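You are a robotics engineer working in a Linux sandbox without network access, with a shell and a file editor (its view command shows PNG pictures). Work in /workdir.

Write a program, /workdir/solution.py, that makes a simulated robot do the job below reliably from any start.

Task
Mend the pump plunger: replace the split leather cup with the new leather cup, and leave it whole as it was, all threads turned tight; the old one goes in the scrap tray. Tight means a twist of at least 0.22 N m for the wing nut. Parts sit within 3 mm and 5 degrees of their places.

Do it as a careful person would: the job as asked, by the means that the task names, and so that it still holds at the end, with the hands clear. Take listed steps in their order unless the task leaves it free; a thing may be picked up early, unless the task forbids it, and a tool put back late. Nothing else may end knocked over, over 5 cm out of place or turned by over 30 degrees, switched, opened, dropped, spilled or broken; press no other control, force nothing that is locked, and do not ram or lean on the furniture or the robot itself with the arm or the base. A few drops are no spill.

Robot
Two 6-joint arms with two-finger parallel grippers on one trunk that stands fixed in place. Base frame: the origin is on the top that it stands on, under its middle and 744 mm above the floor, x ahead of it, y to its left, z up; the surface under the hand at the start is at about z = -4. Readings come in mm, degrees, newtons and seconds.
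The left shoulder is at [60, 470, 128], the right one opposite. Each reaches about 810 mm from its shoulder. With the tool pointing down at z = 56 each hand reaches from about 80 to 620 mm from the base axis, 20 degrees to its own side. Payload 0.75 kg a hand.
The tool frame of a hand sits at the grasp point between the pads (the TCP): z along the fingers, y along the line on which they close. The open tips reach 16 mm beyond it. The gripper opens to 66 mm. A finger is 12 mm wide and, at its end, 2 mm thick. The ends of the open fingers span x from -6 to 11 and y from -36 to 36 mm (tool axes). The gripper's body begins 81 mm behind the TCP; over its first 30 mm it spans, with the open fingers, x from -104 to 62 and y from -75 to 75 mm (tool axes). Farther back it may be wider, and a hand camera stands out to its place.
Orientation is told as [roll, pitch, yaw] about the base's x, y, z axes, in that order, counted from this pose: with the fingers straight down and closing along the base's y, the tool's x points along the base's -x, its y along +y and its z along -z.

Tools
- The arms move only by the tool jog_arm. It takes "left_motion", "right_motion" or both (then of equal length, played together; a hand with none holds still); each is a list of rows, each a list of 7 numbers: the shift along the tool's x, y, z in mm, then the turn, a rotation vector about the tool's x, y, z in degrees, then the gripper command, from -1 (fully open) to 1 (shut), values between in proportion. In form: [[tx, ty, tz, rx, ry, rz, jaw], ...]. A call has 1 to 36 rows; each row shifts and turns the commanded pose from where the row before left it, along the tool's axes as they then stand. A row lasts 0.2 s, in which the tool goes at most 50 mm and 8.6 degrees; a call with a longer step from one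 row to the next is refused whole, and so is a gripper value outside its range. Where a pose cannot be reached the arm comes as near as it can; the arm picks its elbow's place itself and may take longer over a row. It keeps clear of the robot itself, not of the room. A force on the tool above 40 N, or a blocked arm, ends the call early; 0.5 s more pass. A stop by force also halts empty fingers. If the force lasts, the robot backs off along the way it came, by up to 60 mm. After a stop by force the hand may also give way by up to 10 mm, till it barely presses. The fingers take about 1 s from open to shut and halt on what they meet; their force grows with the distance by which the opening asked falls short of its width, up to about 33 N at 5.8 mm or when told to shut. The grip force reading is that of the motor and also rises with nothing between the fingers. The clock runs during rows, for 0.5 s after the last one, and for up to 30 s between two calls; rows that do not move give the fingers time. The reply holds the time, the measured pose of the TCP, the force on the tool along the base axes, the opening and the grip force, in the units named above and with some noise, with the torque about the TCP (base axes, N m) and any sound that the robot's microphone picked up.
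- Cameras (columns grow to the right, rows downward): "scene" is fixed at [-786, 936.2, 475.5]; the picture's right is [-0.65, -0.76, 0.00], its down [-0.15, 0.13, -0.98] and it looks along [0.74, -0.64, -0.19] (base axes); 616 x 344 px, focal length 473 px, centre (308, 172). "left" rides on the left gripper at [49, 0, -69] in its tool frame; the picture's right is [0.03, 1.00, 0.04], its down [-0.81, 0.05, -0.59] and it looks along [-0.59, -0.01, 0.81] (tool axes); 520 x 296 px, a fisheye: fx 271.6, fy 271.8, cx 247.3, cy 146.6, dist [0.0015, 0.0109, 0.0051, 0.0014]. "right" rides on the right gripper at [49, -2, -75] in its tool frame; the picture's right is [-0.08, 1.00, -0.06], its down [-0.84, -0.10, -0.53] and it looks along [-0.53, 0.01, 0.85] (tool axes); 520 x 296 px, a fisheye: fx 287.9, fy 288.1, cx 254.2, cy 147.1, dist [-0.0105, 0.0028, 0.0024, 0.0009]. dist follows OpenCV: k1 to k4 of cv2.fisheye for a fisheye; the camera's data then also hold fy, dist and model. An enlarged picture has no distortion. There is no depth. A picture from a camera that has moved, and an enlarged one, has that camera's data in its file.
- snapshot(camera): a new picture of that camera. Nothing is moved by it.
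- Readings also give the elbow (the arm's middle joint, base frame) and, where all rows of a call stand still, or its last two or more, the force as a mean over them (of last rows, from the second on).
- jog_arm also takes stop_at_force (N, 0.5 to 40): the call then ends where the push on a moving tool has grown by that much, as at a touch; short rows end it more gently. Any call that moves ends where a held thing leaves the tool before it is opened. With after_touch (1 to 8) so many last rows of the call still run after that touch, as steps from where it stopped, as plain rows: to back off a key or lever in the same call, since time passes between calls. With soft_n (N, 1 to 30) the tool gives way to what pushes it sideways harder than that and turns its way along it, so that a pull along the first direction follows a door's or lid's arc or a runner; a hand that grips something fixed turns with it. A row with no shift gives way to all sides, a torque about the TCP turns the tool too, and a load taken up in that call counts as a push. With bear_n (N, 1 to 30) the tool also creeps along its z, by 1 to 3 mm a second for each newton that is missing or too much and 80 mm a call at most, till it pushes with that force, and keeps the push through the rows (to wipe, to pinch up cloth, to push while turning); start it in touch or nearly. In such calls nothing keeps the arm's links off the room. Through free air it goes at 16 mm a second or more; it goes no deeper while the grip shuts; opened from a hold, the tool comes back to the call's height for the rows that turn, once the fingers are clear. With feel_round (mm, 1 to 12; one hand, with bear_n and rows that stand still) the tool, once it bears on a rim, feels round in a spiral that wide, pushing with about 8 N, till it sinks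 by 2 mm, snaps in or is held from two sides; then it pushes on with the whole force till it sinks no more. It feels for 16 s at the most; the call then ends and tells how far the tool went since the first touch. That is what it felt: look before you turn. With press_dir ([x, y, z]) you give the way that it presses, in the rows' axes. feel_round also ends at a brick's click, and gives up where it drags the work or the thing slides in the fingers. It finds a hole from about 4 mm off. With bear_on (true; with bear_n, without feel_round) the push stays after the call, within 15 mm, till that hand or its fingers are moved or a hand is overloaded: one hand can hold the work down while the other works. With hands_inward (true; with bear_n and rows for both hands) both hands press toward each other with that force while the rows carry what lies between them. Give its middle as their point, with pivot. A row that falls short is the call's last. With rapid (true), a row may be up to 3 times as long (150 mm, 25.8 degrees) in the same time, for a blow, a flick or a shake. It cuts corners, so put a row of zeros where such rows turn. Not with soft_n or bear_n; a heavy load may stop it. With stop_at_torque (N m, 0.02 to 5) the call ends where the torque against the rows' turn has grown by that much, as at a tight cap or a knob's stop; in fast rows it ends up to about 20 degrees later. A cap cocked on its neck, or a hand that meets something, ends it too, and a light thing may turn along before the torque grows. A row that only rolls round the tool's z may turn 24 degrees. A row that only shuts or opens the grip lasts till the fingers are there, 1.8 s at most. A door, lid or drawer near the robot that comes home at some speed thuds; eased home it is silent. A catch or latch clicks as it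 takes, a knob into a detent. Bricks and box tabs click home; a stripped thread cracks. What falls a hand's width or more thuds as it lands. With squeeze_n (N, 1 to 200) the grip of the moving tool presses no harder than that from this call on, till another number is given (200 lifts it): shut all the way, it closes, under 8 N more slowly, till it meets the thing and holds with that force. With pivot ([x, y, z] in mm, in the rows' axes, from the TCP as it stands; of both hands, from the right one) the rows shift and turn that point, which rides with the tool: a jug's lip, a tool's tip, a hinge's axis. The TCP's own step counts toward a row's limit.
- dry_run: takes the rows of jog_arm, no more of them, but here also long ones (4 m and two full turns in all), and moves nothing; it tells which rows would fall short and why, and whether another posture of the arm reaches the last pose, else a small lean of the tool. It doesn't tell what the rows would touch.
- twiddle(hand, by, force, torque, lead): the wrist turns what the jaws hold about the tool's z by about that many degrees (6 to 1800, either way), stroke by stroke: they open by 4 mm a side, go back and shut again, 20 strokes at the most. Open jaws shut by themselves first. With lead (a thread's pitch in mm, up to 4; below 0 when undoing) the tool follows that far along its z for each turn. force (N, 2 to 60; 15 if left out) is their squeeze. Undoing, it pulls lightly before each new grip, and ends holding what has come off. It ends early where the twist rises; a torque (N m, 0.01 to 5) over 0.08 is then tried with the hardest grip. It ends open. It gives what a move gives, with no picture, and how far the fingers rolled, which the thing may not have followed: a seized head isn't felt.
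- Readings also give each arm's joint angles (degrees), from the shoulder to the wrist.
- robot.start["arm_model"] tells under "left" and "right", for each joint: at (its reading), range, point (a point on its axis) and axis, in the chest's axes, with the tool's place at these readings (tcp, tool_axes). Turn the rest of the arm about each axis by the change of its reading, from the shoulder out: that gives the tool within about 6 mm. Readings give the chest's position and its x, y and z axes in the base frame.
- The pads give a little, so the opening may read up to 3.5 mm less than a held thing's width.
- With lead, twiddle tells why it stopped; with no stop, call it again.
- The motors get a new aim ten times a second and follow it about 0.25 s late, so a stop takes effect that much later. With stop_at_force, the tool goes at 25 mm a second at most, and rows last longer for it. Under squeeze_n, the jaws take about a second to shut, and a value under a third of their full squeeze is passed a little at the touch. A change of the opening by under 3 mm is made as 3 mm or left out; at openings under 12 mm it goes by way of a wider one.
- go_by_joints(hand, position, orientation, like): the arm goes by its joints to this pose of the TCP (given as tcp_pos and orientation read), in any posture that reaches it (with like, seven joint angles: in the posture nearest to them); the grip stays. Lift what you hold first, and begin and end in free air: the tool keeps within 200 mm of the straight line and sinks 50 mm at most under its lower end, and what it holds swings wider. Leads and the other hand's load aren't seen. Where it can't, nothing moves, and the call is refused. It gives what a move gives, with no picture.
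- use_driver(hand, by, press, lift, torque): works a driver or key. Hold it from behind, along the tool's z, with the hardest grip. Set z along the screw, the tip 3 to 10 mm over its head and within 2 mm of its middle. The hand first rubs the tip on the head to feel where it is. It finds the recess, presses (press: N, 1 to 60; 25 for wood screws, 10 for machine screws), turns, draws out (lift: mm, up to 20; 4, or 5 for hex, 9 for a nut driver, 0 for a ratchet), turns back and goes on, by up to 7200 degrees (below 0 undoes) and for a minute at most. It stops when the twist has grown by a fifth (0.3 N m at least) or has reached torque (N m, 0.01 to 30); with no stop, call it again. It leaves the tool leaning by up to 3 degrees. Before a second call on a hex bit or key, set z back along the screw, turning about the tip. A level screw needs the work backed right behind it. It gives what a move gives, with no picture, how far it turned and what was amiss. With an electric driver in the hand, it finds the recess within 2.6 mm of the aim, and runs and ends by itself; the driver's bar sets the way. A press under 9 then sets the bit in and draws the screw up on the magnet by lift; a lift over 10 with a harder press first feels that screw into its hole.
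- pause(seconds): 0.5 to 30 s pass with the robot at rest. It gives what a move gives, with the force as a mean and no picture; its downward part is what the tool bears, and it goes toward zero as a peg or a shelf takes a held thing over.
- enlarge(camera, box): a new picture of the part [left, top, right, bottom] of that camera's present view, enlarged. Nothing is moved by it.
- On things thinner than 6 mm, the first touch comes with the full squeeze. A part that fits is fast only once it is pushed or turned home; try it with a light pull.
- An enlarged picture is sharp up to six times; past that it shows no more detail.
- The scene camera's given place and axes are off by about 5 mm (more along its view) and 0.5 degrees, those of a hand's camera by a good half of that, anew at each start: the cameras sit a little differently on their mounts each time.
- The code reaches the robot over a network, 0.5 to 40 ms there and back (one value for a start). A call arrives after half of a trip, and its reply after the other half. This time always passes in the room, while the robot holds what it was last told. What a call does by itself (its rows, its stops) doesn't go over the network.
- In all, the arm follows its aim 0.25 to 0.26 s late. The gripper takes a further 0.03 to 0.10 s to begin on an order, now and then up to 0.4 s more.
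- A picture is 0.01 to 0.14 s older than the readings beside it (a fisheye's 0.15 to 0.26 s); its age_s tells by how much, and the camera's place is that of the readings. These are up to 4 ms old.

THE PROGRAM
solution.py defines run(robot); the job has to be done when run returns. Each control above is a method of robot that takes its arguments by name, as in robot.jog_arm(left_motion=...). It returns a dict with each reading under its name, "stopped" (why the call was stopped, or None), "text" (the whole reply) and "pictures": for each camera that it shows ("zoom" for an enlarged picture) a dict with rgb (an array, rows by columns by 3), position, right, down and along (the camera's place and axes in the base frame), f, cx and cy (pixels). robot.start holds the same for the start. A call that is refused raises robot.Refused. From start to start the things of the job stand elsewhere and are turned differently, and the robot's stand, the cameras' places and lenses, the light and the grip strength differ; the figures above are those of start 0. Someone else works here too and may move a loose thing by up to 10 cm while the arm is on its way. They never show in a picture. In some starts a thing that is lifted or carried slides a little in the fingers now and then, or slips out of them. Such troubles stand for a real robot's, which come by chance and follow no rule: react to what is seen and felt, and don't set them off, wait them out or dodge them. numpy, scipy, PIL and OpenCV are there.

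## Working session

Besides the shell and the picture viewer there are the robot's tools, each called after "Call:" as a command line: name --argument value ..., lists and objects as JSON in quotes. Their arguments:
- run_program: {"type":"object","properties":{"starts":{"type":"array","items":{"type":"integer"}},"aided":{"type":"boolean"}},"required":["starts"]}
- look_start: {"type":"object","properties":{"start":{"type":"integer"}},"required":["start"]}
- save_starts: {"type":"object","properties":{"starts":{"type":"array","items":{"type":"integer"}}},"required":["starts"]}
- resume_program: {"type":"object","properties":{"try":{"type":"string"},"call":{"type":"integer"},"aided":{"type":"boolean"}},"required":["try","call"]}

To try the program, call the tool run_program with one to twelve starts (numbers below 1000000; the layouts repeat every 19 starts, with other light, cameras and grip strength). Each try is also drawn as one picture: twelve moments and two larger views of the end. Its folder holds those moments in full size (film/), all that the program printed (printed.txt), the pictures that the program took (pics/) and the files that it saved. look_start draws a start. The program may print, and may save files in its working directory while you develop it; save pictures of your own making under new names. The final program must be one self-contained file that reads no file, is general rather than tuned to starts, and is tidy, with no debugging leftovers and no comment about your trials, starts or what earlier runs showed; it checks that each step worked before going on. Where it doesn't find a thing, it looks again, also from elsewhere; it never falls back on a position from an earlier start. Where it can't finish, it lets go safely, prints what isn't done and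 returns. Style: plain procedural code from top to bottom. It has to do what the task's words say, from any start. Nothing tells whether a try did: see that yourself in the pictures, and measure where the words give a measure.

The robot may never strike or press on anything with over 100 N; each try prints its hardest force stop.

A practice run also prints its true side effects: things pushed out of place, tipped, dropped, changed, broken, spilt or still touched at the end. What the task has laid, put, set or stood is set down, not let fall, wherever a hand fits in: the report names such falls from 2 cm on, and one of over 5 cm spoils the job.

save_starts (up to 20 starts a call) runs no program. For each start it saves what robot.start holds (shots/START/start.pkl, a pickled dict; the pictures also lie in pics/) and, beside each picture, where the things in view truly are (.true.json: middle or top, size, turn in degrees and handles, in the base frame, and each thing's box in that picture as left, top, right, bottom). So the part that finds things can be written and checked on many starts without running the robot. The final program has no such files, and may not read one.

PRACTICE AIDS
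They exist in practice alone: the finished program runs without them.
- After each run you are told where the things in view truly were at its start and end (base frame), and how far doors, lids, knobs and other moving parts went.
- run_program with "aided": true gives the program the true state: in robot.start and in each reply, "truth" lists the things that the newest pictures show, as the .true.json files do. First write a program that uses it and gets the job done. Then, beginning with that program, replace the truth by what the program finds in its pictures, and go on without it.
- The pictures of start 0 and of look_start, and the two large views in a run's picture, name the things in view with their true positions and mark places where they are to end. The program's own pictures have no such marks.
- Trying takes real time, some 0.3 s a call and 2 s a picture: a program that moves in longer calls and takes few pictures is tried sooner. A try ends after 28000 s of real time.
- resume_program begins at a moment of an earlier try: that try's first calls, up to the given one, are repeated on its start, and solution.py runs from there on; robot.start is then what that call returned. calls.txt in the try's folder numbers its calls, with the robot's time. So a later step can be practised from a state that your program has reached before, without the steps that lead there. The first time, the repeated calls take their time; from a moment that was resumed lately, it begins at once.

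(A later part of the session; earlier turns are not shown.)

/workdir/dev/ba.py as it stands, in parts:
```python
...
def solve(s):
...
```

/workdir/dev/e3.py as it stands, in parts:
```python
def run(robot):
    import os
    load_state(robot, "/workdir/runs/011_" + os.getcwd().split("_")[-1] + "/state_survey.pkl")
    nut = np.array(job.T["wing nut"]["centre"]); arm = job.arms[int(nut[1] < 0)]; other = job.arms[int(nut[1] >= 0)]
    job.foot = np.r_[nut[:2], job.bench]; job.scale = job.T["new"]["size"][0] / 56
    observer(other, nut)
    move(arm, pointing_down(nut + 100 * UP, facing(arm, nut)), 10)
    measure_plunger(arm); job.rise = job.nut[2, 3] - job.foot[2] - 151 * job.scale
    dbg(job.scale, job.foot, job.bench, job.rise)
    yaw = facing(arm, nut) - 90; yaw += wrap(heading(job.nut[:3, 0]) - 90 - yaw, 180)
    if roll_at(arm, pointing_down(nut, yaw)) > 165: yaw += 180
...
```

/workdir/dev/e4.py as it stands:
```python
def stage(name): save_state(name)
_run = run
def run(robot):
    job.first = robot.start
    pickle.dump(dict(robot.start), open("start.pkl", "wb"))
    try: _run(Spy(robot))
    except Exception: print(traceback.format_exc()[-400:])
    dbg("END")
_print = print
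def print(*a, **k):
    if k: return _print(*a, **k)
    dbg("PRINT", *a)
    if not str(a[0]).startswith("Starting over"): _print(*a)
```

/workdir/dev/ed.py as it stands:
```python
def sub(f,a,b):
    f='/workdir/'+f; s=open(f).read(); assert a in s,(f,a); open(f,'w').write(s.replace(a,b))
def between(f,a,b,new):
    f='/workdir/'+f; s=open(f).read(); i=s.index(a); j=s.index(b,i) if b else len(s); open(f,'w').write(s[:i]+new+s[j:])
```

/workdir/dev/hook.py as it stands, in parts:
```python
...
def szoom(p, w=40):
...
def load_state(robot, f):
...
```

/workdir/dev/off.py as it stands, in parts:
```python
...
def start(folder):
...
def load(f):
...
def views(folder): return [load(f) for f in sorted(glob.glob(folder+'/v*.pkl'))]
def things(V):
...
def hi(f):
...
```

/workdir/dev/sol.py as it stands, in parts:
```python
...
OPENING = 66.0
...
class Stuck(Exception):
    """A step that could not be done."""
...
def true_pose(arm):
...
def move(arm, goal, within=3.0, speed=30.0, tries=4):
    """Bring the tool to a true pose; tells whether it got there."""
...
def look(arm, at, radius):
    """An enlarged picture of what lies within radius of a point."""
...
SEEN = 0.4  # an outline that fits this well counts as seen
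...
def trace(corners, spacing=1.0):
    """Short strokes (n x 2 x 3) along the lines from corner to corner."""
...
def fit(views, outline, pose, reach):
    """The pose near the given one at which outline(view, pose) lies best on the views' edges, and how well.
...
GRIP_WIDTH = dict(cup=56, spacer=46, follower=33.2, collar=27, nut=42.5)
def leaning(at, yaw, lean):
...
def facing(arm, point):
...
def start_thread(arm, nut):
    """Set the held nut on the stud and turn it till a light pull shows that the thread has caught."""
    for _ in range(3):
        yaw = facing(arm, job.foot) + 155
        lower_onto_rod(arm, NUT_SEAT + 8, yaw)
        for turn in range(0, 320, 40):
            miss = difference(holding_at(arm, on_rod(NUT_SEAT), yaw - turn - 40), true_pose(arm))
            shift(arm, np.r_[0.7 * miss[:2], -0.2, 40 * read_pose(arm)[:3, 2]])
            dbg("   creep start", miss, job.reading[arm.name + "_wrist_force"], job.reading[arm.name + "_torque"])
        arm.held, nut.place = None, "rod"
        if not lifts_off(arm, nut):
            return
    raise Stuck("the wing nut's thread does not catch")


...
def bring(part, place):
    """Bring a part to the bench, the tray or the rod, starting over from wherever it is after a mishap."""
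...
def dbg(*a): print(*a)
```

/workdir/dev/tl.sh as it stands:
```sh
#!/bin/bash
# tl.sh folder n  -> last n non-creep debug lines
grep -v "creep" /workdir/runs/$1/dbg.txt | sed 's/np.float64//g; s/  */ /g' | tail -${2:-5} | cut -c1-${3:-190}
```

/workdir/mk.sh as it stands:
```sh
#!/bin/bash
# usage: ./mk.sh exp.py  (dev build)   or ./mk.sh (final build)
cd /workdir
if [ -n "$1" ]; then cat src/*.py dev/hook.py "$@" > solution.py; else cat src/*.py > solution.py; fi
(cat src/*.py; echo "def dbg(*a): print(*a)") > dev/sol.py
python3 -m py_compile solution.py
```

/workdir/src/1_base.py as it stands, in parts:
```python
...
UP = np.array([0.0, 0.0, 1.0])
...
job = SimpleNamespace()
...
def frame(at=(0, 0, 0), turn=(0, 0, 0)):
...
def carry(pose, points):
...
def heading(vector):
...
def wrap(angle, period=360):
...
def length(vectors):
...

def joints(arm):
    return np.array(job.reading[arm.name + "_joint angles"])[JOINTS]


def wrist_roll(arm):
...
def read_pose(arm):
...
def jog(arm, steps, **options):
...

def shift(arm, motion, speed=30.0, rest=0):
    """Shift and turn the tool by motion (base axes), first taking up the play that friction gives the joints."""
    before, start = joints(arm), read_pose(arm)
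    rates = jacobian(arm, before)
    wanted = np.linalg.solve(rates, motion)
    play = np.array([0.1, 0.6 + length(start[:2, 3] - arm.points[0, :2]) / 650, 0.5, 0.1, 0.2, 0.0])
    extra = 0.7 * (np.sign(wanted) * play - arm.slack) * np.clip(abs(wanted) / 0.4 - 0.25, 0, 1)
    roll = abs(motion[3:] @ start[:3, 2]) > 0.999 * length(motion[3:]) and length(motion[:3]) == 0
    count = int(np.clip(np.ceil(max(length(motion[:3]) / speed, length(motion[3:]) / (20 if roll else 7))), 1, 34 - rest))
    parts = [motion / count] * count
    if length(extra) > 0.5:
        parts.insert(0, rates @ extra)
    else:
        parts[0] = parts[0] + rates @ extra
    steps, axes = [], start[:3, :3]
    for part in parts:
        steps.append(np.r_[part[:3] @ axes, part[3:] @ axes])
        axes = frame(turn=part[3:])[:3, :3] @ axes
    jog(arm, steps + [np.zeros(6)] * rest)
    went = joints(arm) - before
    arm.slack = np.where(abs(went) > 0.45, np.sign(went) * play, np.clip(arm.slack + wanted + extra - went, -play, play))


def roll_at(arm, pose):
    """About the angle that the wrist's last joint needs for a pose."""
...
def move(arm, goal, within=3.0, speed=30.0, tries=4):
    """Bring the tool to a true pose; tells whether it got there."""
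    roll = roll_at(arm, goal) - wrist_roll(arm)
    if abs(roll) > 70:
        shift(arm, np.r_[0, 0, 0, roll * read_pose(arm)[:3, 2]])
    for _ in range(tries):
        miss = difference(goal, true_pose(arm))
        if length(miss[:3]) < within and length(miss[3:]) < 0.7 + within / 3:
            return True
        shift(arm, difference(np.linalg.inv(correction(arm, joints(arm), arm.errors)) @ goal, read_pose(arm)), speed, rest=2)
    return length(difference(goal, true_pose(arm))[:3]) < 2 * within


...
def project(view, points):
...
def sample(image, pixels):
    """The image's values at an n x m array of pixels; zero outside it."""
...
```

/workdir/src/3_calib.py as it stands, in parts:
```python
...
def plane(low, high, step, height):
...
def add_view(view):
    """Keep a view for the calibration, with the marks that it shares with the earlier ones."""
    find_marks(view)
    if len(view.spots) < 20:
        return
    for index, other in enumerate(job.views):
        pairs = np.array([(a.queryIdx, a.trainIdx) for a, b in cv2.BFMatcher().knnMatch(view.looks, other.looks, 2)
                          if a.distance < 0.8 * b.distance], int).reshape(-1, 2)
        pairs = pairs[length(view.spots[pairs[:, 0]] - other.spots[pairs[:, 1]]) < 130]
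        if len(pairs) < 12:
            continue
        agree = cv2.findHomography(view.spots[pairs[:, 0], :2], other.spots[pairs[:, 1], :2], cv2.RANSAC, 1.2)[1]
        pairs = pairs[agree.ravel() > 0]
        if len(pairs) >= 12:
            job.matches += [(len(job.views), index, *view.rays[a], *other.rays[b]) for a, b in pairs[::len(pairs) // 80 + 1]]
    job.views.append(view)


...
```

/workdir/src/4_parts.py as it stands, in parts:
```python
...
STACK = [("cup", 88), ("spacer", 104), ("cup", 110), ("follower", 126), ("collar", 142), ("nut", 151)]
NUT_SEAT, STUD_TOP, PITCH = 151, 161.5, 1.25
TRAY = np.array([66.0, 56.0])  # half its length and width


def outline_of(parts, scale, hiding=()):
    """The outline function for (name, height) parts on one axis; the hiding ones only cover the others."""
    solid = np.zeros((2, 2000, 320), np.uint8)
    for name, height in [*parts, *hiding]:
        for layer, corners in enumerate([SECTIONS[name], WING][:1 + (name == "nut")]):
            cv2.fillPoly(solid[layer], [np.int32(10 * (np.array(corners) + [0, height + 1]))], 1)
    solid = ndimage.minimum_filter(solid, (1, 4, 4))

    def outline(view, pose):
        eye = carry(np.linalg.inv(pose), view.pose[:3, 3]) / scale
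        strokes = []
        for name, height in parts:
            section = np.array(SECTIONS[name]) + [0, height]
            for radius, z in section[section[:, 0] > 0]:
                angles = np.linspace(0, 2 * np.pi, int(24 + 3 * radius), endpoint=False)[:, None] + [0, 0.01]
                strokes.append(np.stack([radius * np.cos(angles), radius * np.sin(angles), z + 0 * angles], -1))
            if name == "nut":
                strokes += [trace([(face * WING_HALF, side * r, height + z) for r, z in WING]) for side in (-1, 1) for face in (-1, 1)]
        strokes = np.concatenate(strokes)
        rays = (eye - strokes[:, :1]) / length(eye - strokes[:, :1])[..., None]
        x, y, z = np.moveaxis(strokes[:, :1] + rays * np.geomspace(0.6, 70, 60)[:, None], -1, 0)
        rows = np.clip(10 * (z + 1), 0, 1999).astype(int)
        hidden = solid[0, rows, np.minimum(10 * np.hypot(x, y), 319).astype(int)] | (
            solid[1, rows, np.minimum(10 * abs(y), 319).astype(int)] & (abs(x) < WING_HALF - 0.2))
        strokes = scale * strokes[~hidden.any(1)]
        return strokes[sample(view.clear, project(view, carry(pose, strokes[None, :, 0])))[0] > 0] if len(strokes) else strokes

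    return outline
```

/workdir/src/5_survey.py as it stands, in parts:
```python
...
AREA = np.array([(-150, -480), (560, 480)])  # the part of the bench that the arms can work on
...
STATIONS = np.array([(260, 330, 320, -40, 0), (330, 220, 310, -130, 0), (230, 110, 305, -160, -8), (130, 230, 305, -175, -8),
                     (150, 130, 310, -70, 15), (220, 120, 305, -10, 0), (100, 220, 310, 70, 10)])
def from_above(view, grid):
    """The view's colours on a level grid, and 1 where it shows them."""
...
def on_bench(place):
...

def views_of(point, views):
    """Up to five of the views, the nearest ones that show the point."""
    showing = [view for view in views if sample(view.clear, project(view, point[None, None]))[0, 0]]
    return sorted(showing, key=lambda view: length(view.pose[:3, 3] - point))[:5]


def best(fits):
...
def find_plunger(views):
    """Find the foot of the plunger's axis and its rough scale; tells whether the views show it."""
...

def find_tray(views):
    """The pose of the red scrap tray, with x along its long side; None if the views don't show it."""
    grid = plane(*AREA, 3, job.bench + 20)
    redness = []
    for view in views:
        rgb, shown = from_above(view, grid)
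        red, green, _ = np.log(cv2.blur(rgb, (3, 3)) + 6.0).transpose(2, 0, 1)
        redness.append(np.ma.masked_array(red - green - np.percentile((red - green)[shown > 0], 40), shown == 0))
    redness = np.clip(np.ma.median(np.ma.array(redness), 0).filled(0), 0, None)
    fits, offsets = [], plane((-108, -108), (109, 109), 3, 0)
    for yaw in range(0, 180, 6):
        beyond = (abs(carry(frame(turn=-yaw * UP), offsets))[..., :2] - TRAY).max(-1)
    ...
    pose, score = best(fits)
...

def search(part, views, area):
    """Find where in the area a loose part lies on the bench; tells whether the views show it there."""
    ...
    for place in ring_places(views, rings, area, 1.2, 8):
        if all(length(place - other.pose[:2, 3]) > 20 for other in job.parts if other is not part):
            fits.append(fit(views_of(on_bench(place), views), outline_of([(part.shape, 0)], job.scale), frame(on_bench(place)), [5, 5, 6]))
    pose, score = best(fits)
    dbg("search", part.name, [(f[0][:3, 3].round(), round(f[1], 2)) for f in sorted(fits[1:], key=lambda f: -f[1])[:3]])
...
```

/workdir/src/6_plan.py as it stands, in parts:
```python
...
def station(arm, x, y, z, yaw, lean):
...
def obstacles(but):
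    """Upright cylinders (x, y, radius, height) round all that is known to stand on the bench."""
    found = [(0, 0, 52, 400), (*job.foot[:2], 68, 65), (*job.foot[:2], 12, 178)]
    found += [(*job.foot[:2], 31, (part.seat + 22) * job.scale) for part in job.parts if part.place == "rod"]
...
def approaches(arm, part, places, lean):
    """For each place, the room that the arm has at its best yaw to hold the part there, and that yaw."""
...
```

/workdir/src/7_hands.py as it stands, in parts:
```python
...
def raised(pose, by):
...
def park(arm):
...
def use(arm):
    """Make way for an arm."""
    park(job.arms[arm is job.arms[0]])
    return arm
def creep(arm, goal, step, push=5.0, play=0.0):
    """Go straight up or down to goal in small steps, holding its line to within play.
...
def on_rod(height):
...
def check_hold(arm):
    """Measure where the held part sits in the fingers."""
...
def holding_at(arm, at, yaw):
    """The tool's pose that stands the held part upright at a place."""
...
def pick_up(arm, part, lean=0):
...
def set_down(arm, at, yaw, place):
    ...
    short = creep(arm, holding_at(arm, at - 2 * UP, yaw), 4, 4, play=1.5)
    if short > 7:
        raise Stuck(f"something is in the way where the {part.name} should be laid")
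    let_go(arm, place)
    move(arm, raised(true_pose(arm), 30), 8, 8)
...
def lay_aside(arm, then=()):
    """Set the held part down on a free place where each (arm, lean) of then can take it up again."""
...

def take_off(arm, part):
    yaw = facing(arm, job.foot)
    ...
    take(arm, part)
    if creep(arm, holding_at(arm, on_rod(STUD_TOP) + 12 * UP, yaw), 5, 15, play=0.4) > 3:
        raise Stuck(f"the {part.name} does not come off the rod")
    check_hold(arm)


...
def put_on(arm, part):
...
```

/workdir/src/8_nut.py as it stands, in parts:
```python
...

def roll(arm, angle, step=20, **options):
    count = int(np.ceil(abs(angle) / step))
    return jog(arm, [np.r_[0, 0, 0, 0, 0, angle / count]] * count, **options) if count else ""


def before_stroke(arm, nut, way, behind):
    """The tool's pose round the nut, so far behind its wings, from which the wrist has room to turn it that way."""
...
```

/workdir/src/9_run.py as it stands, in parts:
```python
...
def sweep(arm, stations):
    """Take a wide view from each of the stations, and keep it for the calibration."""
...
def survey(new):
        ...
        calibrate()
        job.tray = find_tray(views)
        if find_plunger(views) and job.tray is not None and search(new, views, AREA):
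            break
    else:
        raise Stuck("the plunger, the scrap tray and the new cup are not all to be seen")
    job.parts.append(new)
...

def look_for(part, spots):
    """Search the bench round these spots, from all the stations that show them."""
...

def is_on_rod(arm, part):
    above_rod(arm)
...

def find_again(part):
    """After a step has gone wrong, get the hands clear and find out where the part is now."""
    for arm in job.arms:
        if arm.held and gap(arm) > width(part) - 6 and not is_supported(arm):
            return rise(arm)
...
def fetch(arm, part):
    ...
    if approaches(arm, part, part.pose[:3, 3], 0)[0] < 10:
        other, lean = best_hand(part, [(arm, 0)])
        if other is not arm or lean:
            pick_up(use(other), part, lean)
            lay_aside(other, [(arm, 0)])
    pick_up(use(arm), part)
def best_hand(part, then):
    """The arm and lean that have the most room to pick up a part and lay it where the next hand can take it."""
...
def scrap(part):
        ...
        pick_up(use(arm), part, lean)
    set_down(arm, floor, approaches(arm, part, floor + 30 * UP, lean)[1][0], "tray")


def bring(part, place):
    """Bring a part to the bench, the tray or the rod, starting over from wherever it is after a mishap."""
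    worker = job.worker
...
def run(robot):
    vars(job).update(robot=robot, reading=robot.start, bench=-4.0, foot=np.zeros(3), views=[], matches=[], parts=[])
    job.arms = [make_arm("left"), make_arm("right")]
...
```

View /workdir/pics/m7.png

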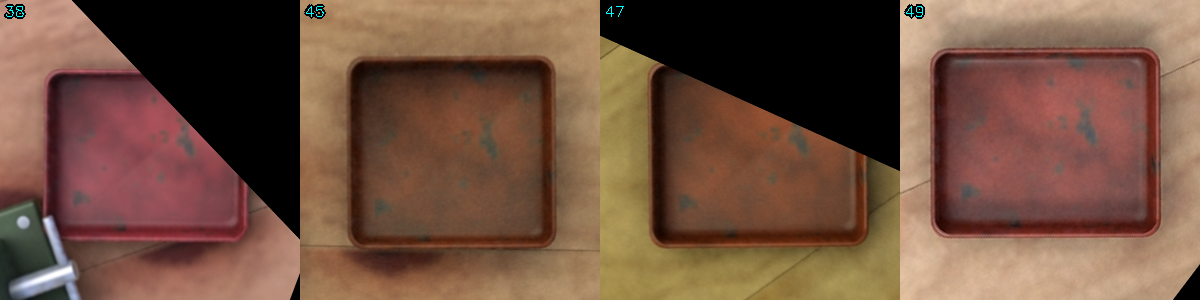

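```bash
cd /workdir && grep -B7 -A1 "take_off spacer" runs/021_start48/dbg.txt | sed 's/  */ /g' | cut -c1-130; n=$(grep "take_off spacer" runs/021_start48/dbg.txt | sed 's/\[\([0-9]*\).*/\1/'); python3 dev/fz.py runs/021_start48 $((n-8))-$n; cat runs/021_*/dbg.txt | grep -o "take_off.*" | awk '{print $NF}' | sort -n | tr '\n' ' '; echo; cat runs/021_*/dbg.txt | grep -o " laid [-0-9.]*" | awk '{print $NF}' | sort -n | tr '\n' ' '; echo;  cat runs/021_*/dbg.txt | grep -o "put_on.*" | sed 's/  */ /g; s/put_on //' | sort | tr '\n' ';'
```

```text
[386 471] creep [ 0.12 -0.21 -22.39 -0.25 -0.09 0.04] 5.0 [1.5, -0.7, 4.6]
[387 471] creep [ -0. 0.47 -17.99 -0.15 -0.07 -0.02] 4.4 [1.1, -1.7, 4.8]
[388 472] creep [ 0.4 -0.13 -12.51 -0.14 -0.09 0.03] 5.5 [1.1, -1.6, 5.2]
[389 473] creep [ 0.5 -0.23 -7.5 -0.14 -0.09 0.06] 5.0 [0.3, -1.6, 5.5]
[390 474] creep [ 0.27 0.76 -3.78 -0.17 -0. 0.09] 3.7 [0.6, -0.2, 4.5]
[391 474] creep [ 0.07 0.86 -1.2 -0.16 -0.01 0.01] 2.6 [1.0, -1.9, 4.5]
[392 475] creep [ 0.56 -0.97 4.93 -0.26 -0.05 0.06] 6.1 [1.2, -6.4, 3.4]
[392 475] take_off spacer -4.9
[394 476] hold spacer [ 1.66 -0.1 15.68] 0.82 was [ 1.21 0. 16.37] tilt [-0.55 -0.22 -0. ] 0.83 gap 43.5 43.5
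384-392 5.5/5.0/5 5.0/5.0/6 5.0/5.0/5 5.0/4.4/5 5.0/5.5/5 5.2/5.0/6 4.0/3.7/4 2.2/2.6/4 1.0/6.1/3
-4.9 -1.5 -1.5 -1.2 -1.1 -0.9 -0.8 -0.8 -0.8 -0.7 -0.6 -0.6 -0.4 -0.3 -0.2 -0.2 -0.1 -0.1 -0.1 -0.1 0.0 0.0 0.1 0.1 0.1 0.1 0.3 0.3 0.5 0.5 
-2.5 -2.3 -2.0 -1.9 -1.8 -1.7 -1.7 -1.6 -1.5 -1.2 -1.1 -0.8 -0.7 -0.7 -0.6 -0.6 -0.5 -0.5 -0.4 -0.3 -0.3 -0.2 -0.1 0.2 0.2 0.2 0.2 0.2 0.3 0.3 0.5 0.6 0.6 0.9 0.9 1.0 1.0 1.1 1.4 1.5 1.5 
collar -0.4 [ 0.34 0.3 -0.43];collar -0.6 [-0.41 -0.06 -0.41];collar -0.7 [ 0.11 -0.04 -0.81];collar -0.7 [-0.24 0.22 -0.89];collar -0.8 [ 0.04 0.38 -1.06];collar -1.2 [-0.04 0.29 -1.07];follower -0.1 [-0.01 0.21 -0.24];follower -0.2 [ 0.38 -0.02 -0.45];follower -0.2 [ 0.45 -0.26 -0.17];follower -0.3 [ 0.16 0.81 -0.41];follower -0.7 [ 0.49 -0.77 -0.47];follower -1.0 [ 0.56 0.22 -0.84];new cup -1.0 [-0.44 0.41 -0.39];new cup -1.2 [-0.45 -0.44 -0.54];new cup -1.3 [ 0.2 -0.15 0.17];new cup -1.3 [ 0.38 -1.02 -1.36];new cup -1.8 [-0.22 0.24 -0.79];new cup -2.1 [-0.49 0.56 -1.2 ];new cup -2.2 [ 1.02 -1.76 6.54];spacer -0.1 [-0.22 -0.28 -0.15];spacer 0.6 [-0.24 0.55 0.87];spacer 0.8 [ 0.03 -0.19 0.61];upper cup -1.4 [ 0.51 -0.86 -1.38];upper cup -1.4 [-0.23 -0.52 0.49];upper cup -2.8 [ 0.18 -0.59 -1.41];upper cup -5.0 [ 0.57 -1.93 5.38];upper cup 7.4 [ 0.04 -0.57 11.18];wing nut -1.1 [ 0.24 -0.38 -1.96];wing nut 0.6 [-0.32 -0.03 0.15];wing nut 1.6 [ 0.01 -0.57 0.13];wing nut 3.0 [ 0.17 -0.05 -0.07];wing nut 4.0 [0.55 0.08 1.57];
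```

```bash
cd /workdir/dev && cat > /tmp/e.py <<'E'
import sys; sys.path.insert(0,'/workdir/dev')
from ed import *
# A: pure rolls get their own function
sub('src/1_base.py','''def shift(arm, motion,''','''def roll(arm, angle, step=20, **options):
    count = int(np.ceil(abs(angle) / step))
    return jog(arm, [np.r_[0, 0, 0, 0, 0, angle / count]] * count, **options) if count else ""


def shift(arm, motion,''')
between('src/8_nut.py','def roll(arm, angle','def before_stroke','')
sub('src/1_base.py','''    roll = abs(motion[3:] @ start[:3, 2]) > 0.999 * length(motion[3:]) and length(motion[:3]) == 0
''','')
sub('src/1_base.py','(20 if roll else 7)','7')
sub('src/1_base.py','np.linalg.solve(rates, motion)','np.linalg.pinv(rates) @ motion')
sub('src/1_base.py','''    roll = roll_at(arm, goal) - wrist_roll(arm)
    if abs(roll) > 70:
        shift(arm, np.r_[0, 0, 0, roll * read_pose(arm)[:3, 2]])
''','''    if abs(roll_at(arm, goal) - wrist_roll(arm)) > 70:
        roll(arm, roll_at(arm, goal) - wrist_roll(arm))
''')
sub('src/1_base.py','''def joints(arm):''','''def other(arm):
    return job.arms[arm is job.arms[0]]


def joints(arm):''')
sub('src/7_hands.py','park(job.arms[arm is job.arms[0]])','park(other(arm))')
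sub('src/3_calib.py','''    for index, other in enumerate(job.views):''','''    for index, earlier in enumerate(job.views):''')
sub('src/3_calib.py','other.','earlier.')
sub('src/5_survey.py','other.pose[:2, 3]) > 20 for other in job.parts if other is not part','known.pose[:2, 3]) > 20 for known in job.parts if known is not part')
sub('src/9_run.py','''        other, lean = best_hand(part, [(arm, 0)])
        if other is not arm or lean:
            pick_up(use(other), part, lean)
            lay_aside(other, [(arm, 0)])''','''        first, lean = best_hand(part, [(arm, 0)])
        if first is not arm or lean:
            pick_up(use(first), part, lean)
            lay_aside(first, [(arm, 0)])''')
# C: tray
between('src/5_survey.py','def find_tray','def search','''def reddest_box(views):
    """The pose at which a box of the tray's size stands out most in red from the bench."""
    grid = plane(*AREA, 3, job.bench + 20)
    redness = []
    for view in views:
        rgb, shown = from_above(view, grid)
        red, green, _ = np.log(cv2.blur(rgb, (3, 3)) + 6.0).transpose(2, 0, 1)
        tint = np.ma.masked_array(red - green, shown == 0)
        redness.append(tint - np.ma.median(tint))
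    redness = np.clip(np.ma.median(np.ma.array(redness), 0).filled(0), 0, None)
    fits, offsets = [], plane((-108, -108), (109, 109), 3, 0)
    for yaw in range(0, 180, 6):
        beyond = (abs(carry(frame(turn=-yaw * UP), offsets))[..., :2] - TRAY[:2]).max(-1)
        floor, rim, around = beyond < -6, abs(beyond + 1) < 5, abs(beyond - 13) < 6
        score = cv2.filter2D(redness, -1, (floor / floor.sum() + rim / rim.sum()) / 2 - around / around.sum())
        fits.append((frame(on_bench(grid.reshape(-1, 3)[score.argmax()]), yaw * UP), score.max()))
    return best(fits)[0]


def find_tray(views):
    """Find the red scrap tray, with x along its long side; tells whether the views show it."""
    rough = reddest_box(views)
    pose, score = best(fit(views_of(rough[:3, 3], views), rim_outline(TRAY + (longer, wider, 0)), rough @ frame(turn=yaw * UP), [25, 25, 0, 0, 0, 12])
                       for yaw in (0, 90) for longer in (-3, 0, 3) for wider in (-3, 0, 3))
    dbg("tray", rough[:3, 3], pose[:3, 3], round(heading(pose[:3, 0])), round(score, 2))
    if score > SEEN:
        job.tray = pose
    return score > SEEN


''')
sub('src/4_parts.py','TRAY = np.array([66.0, 56.0])  # half its length and width','TRAY = np.array([65.5, 55.5, 25.0])  # half its length, half its width, and its height')
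open('/workdir/src/4_parts.py','a').write('''
def rim_outline(size):
    """The outline function for the rim of a tray."""
    sides = np.array([[(-0.85, 1, 1), (0.85, 1, 1)], [(1, -0.85, 1), (1, 0.85, 1)]])
    strokes = np.concatenate([trace(side * size * (way, way, 1), 4) for side in sides for way in (-1, 1)])
    return lambda view, pose: in_sight(view, pose, strokes)

''')
sub('src/4_parts.py','''        strokes = scale * strokes[~hidden.any(1)]
        return strokes[sample(view.clear, project(view, carry(pose, strokes[None, :, 0])))[0] > 0] if len(strokes) else strokes
''','''        return in_sight(view, pose, scale * strokes[~hidden.any(1)])
''')
sub('src/4_parts.py','''def outline_of(''','''def in_sight(view, pose, strokes):
    return strokes[sample(view.clear, project(view, carry(pose, strokes[None, :, 0])))[0] > 0] if len(strokes) else strokes


def outline_of(''')
sub('src/9_run.py','''        job.tray = find_tray(views)
        if find_plunger(views) and job.tray is not None and search''','''        if find_plunger(views) and find_tray(views) and search''')
E
python3 /tmp/e.py && cd .. && ./mk.sh dev/e4.py && cat > dev/t21.py <<'E'
from off import *
out=[]
sol.dbg=lambda *a: out.append(a)
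def rep(f,t,V):
    job.tray=np.eye(4); t0=time.time(); find_tray(V); a=out[-1]
    print(f[-2:],(a[2]-t['centre'])[:2].round(),round(wrap(a[3]-t['yaw'],180)),a[4],end=' | ')
for f in sorted(glob.glob('runs/021_*')):
    start(f); T=things([load(x) for x in sorted(glob.glob(f+'/v*.pkl'))[:18]]); vars(job).update(pickle.load(open(f+'/state_survey.pkl','rb'))[0])
    rep(f,T['scrap tray'],job.views[:14])
for f in sorted(glob.glob('runs/*/calhi.pkl')):
    T=hi(f[:-10]); rep(f[:-10],T['scrap tray'],job.views)
E
time OMP_NUM_THREADS=1 python3 dev/t21.py
```

```text
38 [2. 0.] 0 0.64 | 40 [-2. -3.] -1 0.8 | 44 [-5. -0.] 0 0.71 | 45 [ 1. -1.] 0 0.78 | 46 [-5. -2.] -1 0.83 | 47 [ 4. -3.] -1 0.79 | 48 [6. 0.] -1 0.81 | 49 [-6. -1.] 0 0.82 | 23 [3. 2.] 1 0.71 | 26 [ 1. -0.] 0 0.79 | 27 [-5. -2.] -1 0.81 | 31 [8. 1.] 0 0.82 | 32 [-0.  1.] 1 0.8 | 33 [-2. -1.] 0 0.82 | 34 [ 2. -2.] 0 0.83 | 35 [-3. -2.] 0 0.83 | 36 [ 1. -3.] -1 0.76 | 37 [1. 0.] 0 0.73 | 20 [-1. -0.] -1 0.81 | 21 [-2. -2.] -1 0.81 | 25 [-4. -1.] 0 0.74 | 29 [6. 0.] 0 0.76 | 34 [ 2. -2.] 0 0.83 | 
real	0m34.163s
user	0m30.898s
sys	0m2.011s
```

```bash
cd /workdir && dev/tl.sh 021_start38 22 | cut -c1-170 | head -9;  dev/tl.sh 015_start44 4; cat > /tmp/t.py <<'E'
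import sys; sys.path.insert(0,'/workdir/dev')
from off import *
for f,n0,name in (('runs/021_start38',1050,'wing nut'),('runs/021_start48',285,'brass follower'),('runs/021_start44',318,'brass follower')):
    start(f); last=None
    for x in sorted(glob.glob(f+'/v*.pkl')):
        if n0<=int(x[-8:-4])<n0+40:
            for t in pickle.load(open(x,'rb'))['truth']:
                if t['name']==name and t['centre']!=last: last=t['centre']; print(f[-2:],x[-8:-4],t['centre'],t['yaw'],t['tilt'])
E
python3 /tmp/t.py
```

```text
[1180 1200] search wing nut [(array([ -25., -465., -2.]), (0.16)), (array([-203., -408., -6.]), (0.09)), (array([ -16., -345., 1.]), (0.08))]
[1180 1200] search wing nut [(array([ 88., -349., -4.]), (0.26)), (array([ 171., -406., -3.]), (0.22)), (array([ 172., -523., -6.]), (0.21))]
[1180 1200] search wing nut [(array([ 427., -258., -5.]), (0.21)), (array([ 398., -520., -1.]), (0.13)), (array([ 368., -420., -0.]), (0.12))]
[1180 1200] search wing nut [(array([ 555., -391., -0.]), (0.22)), (array([ 515., -283., -4.]), (0.17)), (array([ 456., -259., -3.]), (0.16))]
[1180 1200] search wing nut [(array([ -9., -98., -7.]), (0.18)), (array([-89., -55., -7.]), (0.15)), (array([ 23., -187., -8.]), (0.14))]
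[1180 1200] search wing nut [(array([174., -75., -3.]), (0.15)), (array([ 140., -225., 1.]), (0.12)), (array([ 221., -194., -2.]), (0.09))]
[1180 1200] search wing nut [(array([201., -87., -3.]), (0.17)), (array([ 422., -152., -1.]), (0.14)), (array([ 419., -136., -1.]), (0.13))]
[1180 1200] search wing nut [(array([422., -67., -3.]), (0.29)), (array([ 558., -255., 1.]), (0.2)), (array([439., -64., -4.]), (0.18))]
[1180 1200] search wing nut [(array([ 4., -2., -5.]), (0.2)), (array([ 30., -29., -8.]), (0.17)), (array([43., 8., 0.]), (0.17))]
[171 255] hold wing nut [ 1.51 0.26 31.74] 0.43 was [ 1.49 0. 29.25] tilt [ 0.15 -0.05 -0.14 -0.21 -0.85 3.39] 0.7 gap 40.3 41.4
[172 255] ODD ['stopped in row 1 (right hand): the held thing left the tool; the commanded pose is now the measured one']
[173 256] hold wing nut [-1.4 0.36 39.26] 0.7 was [ 1.35 0.21 31.88] tilt [ 0.09 -0. -0.22 -0.09 -0.18 0.42] 0.71 gap 0.0 41.4
[173 256] STUCK lost wing nut
38 1054 [113.0, -286.0, 8.0] 165.0 0
38 1056 [112.0, -284.0, 37.0] 166.0 0
38 1065 [83.0, -352.0, 8.0] -43.0 0
48 0289 [180.0, 42.0, 164.0] -83.0 0
48 0300 [44.0, 240.0, 0.0] -77.0 0
44 0319 [167.0, -2.0, 125.0] 85.0 0
44 0336 [167.0, -3.0, 125.0] 82.0 0
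```

```bash
cd /workdir/dev && cat > /tmp/e.py <<'E'
import sys; sys.path.insert(0,'/workdir/dev')
from ed import *
# D: clinging cup
sub('src/7_hands.py','''def take_off(arm, part):''','''def cup_clings(arm):
    """Whether a cup has come along, stuck to the underside of the held part."""
    part = arm.held
    if not any(cup.shape == "cup" and cup.place == "rod" and cup.seat == part.seat - CUP_HEIGHT for cup in job.parts):
        return False
    outline = outline_of([("cup", 0)], job.scale, [(part.shape, CUP_HEIGHT)])
    score = fit([look(arm, part.pose[:3, 3], 45)], outline, part.pose @ frame(-CUP_HEIGHT * job.scale * UP), [1.5] * 3)[1]
    dbg("clings?", round(score, 2))
    return score > SEEN


def hold_cup_back(arm, yaw):
    """Keep a clinging cup on the rod with the other hand, while the part above it is lifted away."""
    helper, height = other(arm), 121
    creep(arm, holding_at(arm, on_rod(height + CUP_HEIGHT), yaw), 2.5)
    beside = leaning(on_rod(height + 5), facing(helper, job.foot), 80) @ frame((-3, 0, -10))
    way_in = [raised(beside @ frame(-90 * UP), 50), beside @ frame(-45 * UP)]
    open_to(helper, OPENING)
    try:
        for pose in [*way_in, beside]:
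            move(helper, pose, 2, 15)
        open_to(helper, GRIP_WIDTH["cup"] * job.scale - 5)
        creep(arm, raised(true_pose(arm), 12), 3, 15, play=0.4)
    finally:
        open_to(helper, OPENING)
        for pose in way_in[::-1]:
            move(helper, pose, 6, 15)
        park(helper)


def take_off(arm, part):''')
sub('src/7_hands.py','''    if creep(arm, holding_at(arm, on_rod(STUD_TOP) + 12 * UP, yaw), 5, 15, play=0.4) > 3:
        raise Stuck(f"the {part.name} does not come off the rod")
    check_hold(arm)
''','''    for _ in range(3):
        if creep(arm, holding_at(arm, on_rod(STUD_TOP) + 12 * UP, yaw), 5, 15, play=0.4) > 3:
            break
        check_hold(arm)
        if not cup_clings(arm):
            return
        hold_cup_back(arm, yaw)
    put_on(arm, part)
    raise Stuck(f"the {part.name} does not come off the rod by itself")
''')
sub('src/4_parts.py','NUT_SEAT, STUD_TOP, PITCH = 151, 161.5, 1.25','CUP_HEIGHT, NUT_SEAT, STUD_TOP, PITCH = 16, 151, 161.5, 1.25')
E
python3 /tmp/e.py && cd .. && cat > dev/e6.py <<'E'
def stage(name): pass
def run(robot):
    load_state(robot, "/workdir/runs/021_start46/state_mishap326.pkl")
    job.reading = robot.start
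    arm, helper = job.arms; part = arm.held; arm.held = None; part.pose = frame(on_rod(part.seat)); arm.jaw = -0.29; part.place = "rod"
    global open_to
    _o = open_to
    def open_to(a, w):
        _o(a, w)
        if a is helper and w < 60: szoom(on_rod(120), 100)
    bring(part, "bench")
E
./mk.sh dev/e6.py
```

```text
(no output)
```

Call:
resume_program --try "021_start46" --call 299 --aided true

```text
start 46: the program ran to its end; ended at 504 s after 103 calls; force stops 0; side effects: none; picture: runs/029_start46/film.png
truly, at the start (base frame, mm): leather cup middle [286.0, 231.0, 2.0], turned -9.0 degrees; leather cup middle [276.0, 25.0, 105.0], turned -88.0 degrees; brass follower middle [276.0, 25.0, 120.0], turned -88.0 degrees; steel collar middle [276.0, 25.0, 132.0], turned -88.0 degrees; wing nut middle [276.0, 25.0, 147.0], turned 128.0 degrees; split leather cup middle [276.0, 25.0, 84.0], turned -88.0 degrees; scrap top [253.0, -235.0, -1.0], turned -106.0 degrees; scrap tray middle [253.0, -235.0, 9.0], turned -106.0 degrees; plunger leaflet middle [556.0, 55.0, 127.0], turned -80.0 degrees
truly, at the end (base frame, mm): leather cup middle [286.0, 231.0, 2.0], turned -9.0 degrees; leather cup middle [276.0, 25.0, 105.0], turned -89.0 degrees; brass follower middle [172.0, 234.0, 2.0], turned -99.0 degrees; steel collar middle [144.0, 152.0, -1.0], turned -53.0 degrees; wing nut middle [230.0, 165.0, 6.0], turned 166.0 degrees; split leather cup middle [276.0, 26.0, 85.0], turned -88.0 degrees; scrap top [253.0, -235.0, -1.0], turned -106.0 degrees; scrap tray middle [253.0, -235.0, 9.0], turned -106.0 degrees; plunger leaflet middle [556.0, 55.0, 127.0], turned -80.0 degrees
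```

```bash
cd /workdir && dev/tl.sh 029_start46 14 120; grep " r " runs/029_start46/moves.txt | sed 's/.*-> //' | cut -c1-110 | sed -n '9,17p'; cat > /tmp/t.py <<'E'
import sys; sys.path.insert(0,'/workdir/dev')
from off import *
for f in sorted(glob.glob('runs/029_start46/pics/*.png')):
    im=cv2.imread(f)
    if im.shape[1]>600: cv2.imwrite('pics/m7.png',im)
E
python3 /tmp/t.py
```

```text
[344 418] take_off follower -0.5
[346 420] hold follower [ 0.98 0.05 25.06] 0.67 was [ 0.94 0. 23.92] tilt [-0.59 -0.17 -0. ] 0.68 gap 30.6 30.8
[362 431] hold follower [ 0.8 -0.22 25.2 ] 0.65 was [ 0.98 0.05 25.06] tilt [-0.27 -0.61 0. ] 0.66 gap 30.6 30.8
[363 431] clings? 0.64
[409 482] hold follower [ 1. -0.43 24.82] 0.63 was [ 0.8 -0.22 25.2 ] tilt [-0.52 -1.39 -0. ] 0.67 gap 30.6 30.8
[410 482] clings? 0.17
[410 482] free [172. 234. -4.47] 29.544225462673523
[410 482] set_down follower left [172. 234. -4.47] 285
[416 492] hold follower [ 1.1 0. 24.33] 0.64 was [ 1. -0.43 24.82] tilt [-0.49 -1.49 0. ] 0.68 gap 30.6 30.8
[429 504] laid 0.5 [171.87 232.01 -4.2 ] [ 0.43 -0.32 -0.23] 0.61
[266.9, 14.9, 132.6] [-1.5, -83.3, 68.0] F [-3.3, -10.4, 2.7] Tz 0.02 gap 65.9 0.0
[264.3, 16.4, 126.1] [-1.3, -82.5, 68.4] F [-3.8, -9.1, 2.1] Tz -0.06 gap 65.9 0.0
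[264.8, 16.2, 125.7] [-2.3, -82.4, 69.2] F [-2.7, -9.8, 1.3] Tz 0.08 gap 51.1 19.2
[264.9, 16.0, 125.5] [-2.2, -82.4, 69.0] F [-1.9, -10.5, 2.1] Tz 0.08 gap 65.5 0.0
[246.4, -22.2, 135.2] [-1.1, -82.8, 68.5] F [3.6, 10.9, -5.4] Tz -0.03 gap 65.5 0.1
[229.7, -68.9, 192.6] [-1.6, -83.3, 68.6] F [3.8, 10.9, -5.0] Tz -0.04 gap 65.5 0.1
[228.4, -71.6, 234.8] [-0.9, -82.9, 67.5] F [-0.9, 0.0, -9.5] Tz -0.05 gap 65.5 0.1
[255.8, -335.4, 321.8] [2.6, -3.9, 40.3] F [-7.0, -2.7, -10.4] Tz -0.02 gap 65.5 0.1
[270.6, -320.0, 315.7] [-0.1, -1.0, 41.0] F [-5.7, -5.4, -10.0] Tz 0.04 gap 65.5 0.2
```

View /workdir/pics/m7.png

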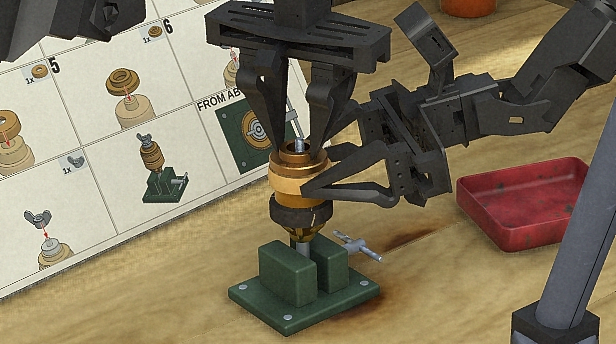

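```bash
cd /workdir/dev && cat > /tmp/e.py <<'E'
import sys; sys.path.insert(0,'/workdir/dev')
from ed import *
between('src/9_run.py','def look_for','def is_on_rod','''def look_round(spots):
    """Look at these spots from the stations that show them, hand by hand; yields the views and the area of each spot."""
    views = [[] for _ in spots]
    for arm in sorted(job.arms, key=lambda arm: length(arm.points[0] - spots[0])):
        park(use(arm))
        for place in STATIONS:
            ahead = carry(np.linalg.inv(station(arm, *place) @ arm.mount), spots)
            for index in np.flatnonzero((abs(ahead[:, :2]) < ahead[:, 2:] * [1.1, 0.6]).all(1) & (length(ahead) < 540)):
                move(arm, station(arm, *place), 10, 45)
                views[index].append(look(arm, spots[index], 150))
        park(arm)
        yield from ((shown, spot[:2] + [(-140,), (140,)]) for spot, shown in zip(spots, views) if shown)


def look_for(part):
    """Search the bench for a part, first round where it was last, then all over."""
    for spots in ([on_bench(part.pose[:3, 3])], plane(AREA[0] + 90, AREA[1], 195, job.bench).reshape(-1, 3)):
        if any(search(part, views, area) for views, area in look_round(spots)):
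            return
    raise Stuck(f"the {part.name} is nowhere to be seen")


def look_for_tray():
    if not any(find_tray(views) for views, _ in look_round([job.tray[:3, 3]])):
        if not find_tray([view for arm in job.arms for view in sweep(use(arm), STATIONS)]):
            raise Stuck("the scrap tray is nowhere to be seen")


''')
sub('src/9_run.py','''        part.place = "rod"
        return
    park(use(job.worker))
    if not (look_for(part, [on_bench(part.pose[:3, 3])]) or look_for(part, plane(AREA[0] + 90, AREA[1], 195, job.bench).reshape(-1, 3))):
        raise Stuck(f"the {part.name} is nowhere to be seen")
''','''        part.place = "rod"
    else:
        look_for(part)
''')
sub('src/9_run.py','''    set_down(arm, floor, approaches(arm, part, floor + 30 * UP, lean)[1][0], "tray")
''','''    set_down(arm, floor, approaches(arm, part, floor + 30 * UP, lean)[1][0], "tray")
    look_for_tray()
    if not in_tray(part.pose[:3, 3]):
        raise Stuck(f"the {part.name} lies beside the tray")
''')
sub('src/9_run.py','''            find_again(part)
    raise''','''            find_again(part)
            if place == "tray":
                look_for_tray()
    raise''')
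sub('src/5_survey.py','''def views_of(''','''def in_tray(point):
    return (abs(carry(np.linalg.inv(job.tray), point)) < TRAY - [10, 10, 0]).all()


def views_of(''')
sub('src/5_survey.py','''            fits.append(fit(views_of(on_bench(place), views), outline_of([(part.shape, 0)], job.scale), frame(on_bench(place)), [5, 5, 6]))
''','''            for yaw in range(0, 180, 20) if part.shape == "nut" else [0]:
                fits.append(fit(views_of(on_bench(place), views), outline_of([(part.shape, 0)], job.scale), frame(on_bench(place), yaw * UP), [5, 5, 6, 0, 0, 18 * (part.shape == "nut")]))
''')
sub('src/7_hands.py','''    if short > 7:
''','''    if short > 7:
        job.clutter.append((*at[:2], 45, 30))
''')
sub('src/6_plan.py','found = [(0, 0, 52, 400), (*job.foot[:2], 68, 65), (*job.foot[:2], 12, 178)]','found = [(0, 0, 52, 400), (*job.foot[:2], 68, 65), (*job.foot[:2], 12, 178), *job.clutter]')
sub('src/9_run.py','parts=[])','parts=[], clutter=[])')
E
python3 /tmp/e.py && cd .. && ./mk.sh dev/e4.py; python3 -c "
print([(s,s%19) for s in range(51,70)])"
```

```text
[(51, 13), (52, 14), (53, 15), (54, 16), (55, 17), (56, 18), (57, 0), (58, 1), (59, 2), (60, 3), (61, 4), (62, 5), (63, 6), (64, 7), (65, 8), (66, 9), (67, 10), (68, 11), (69, 12)]
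```

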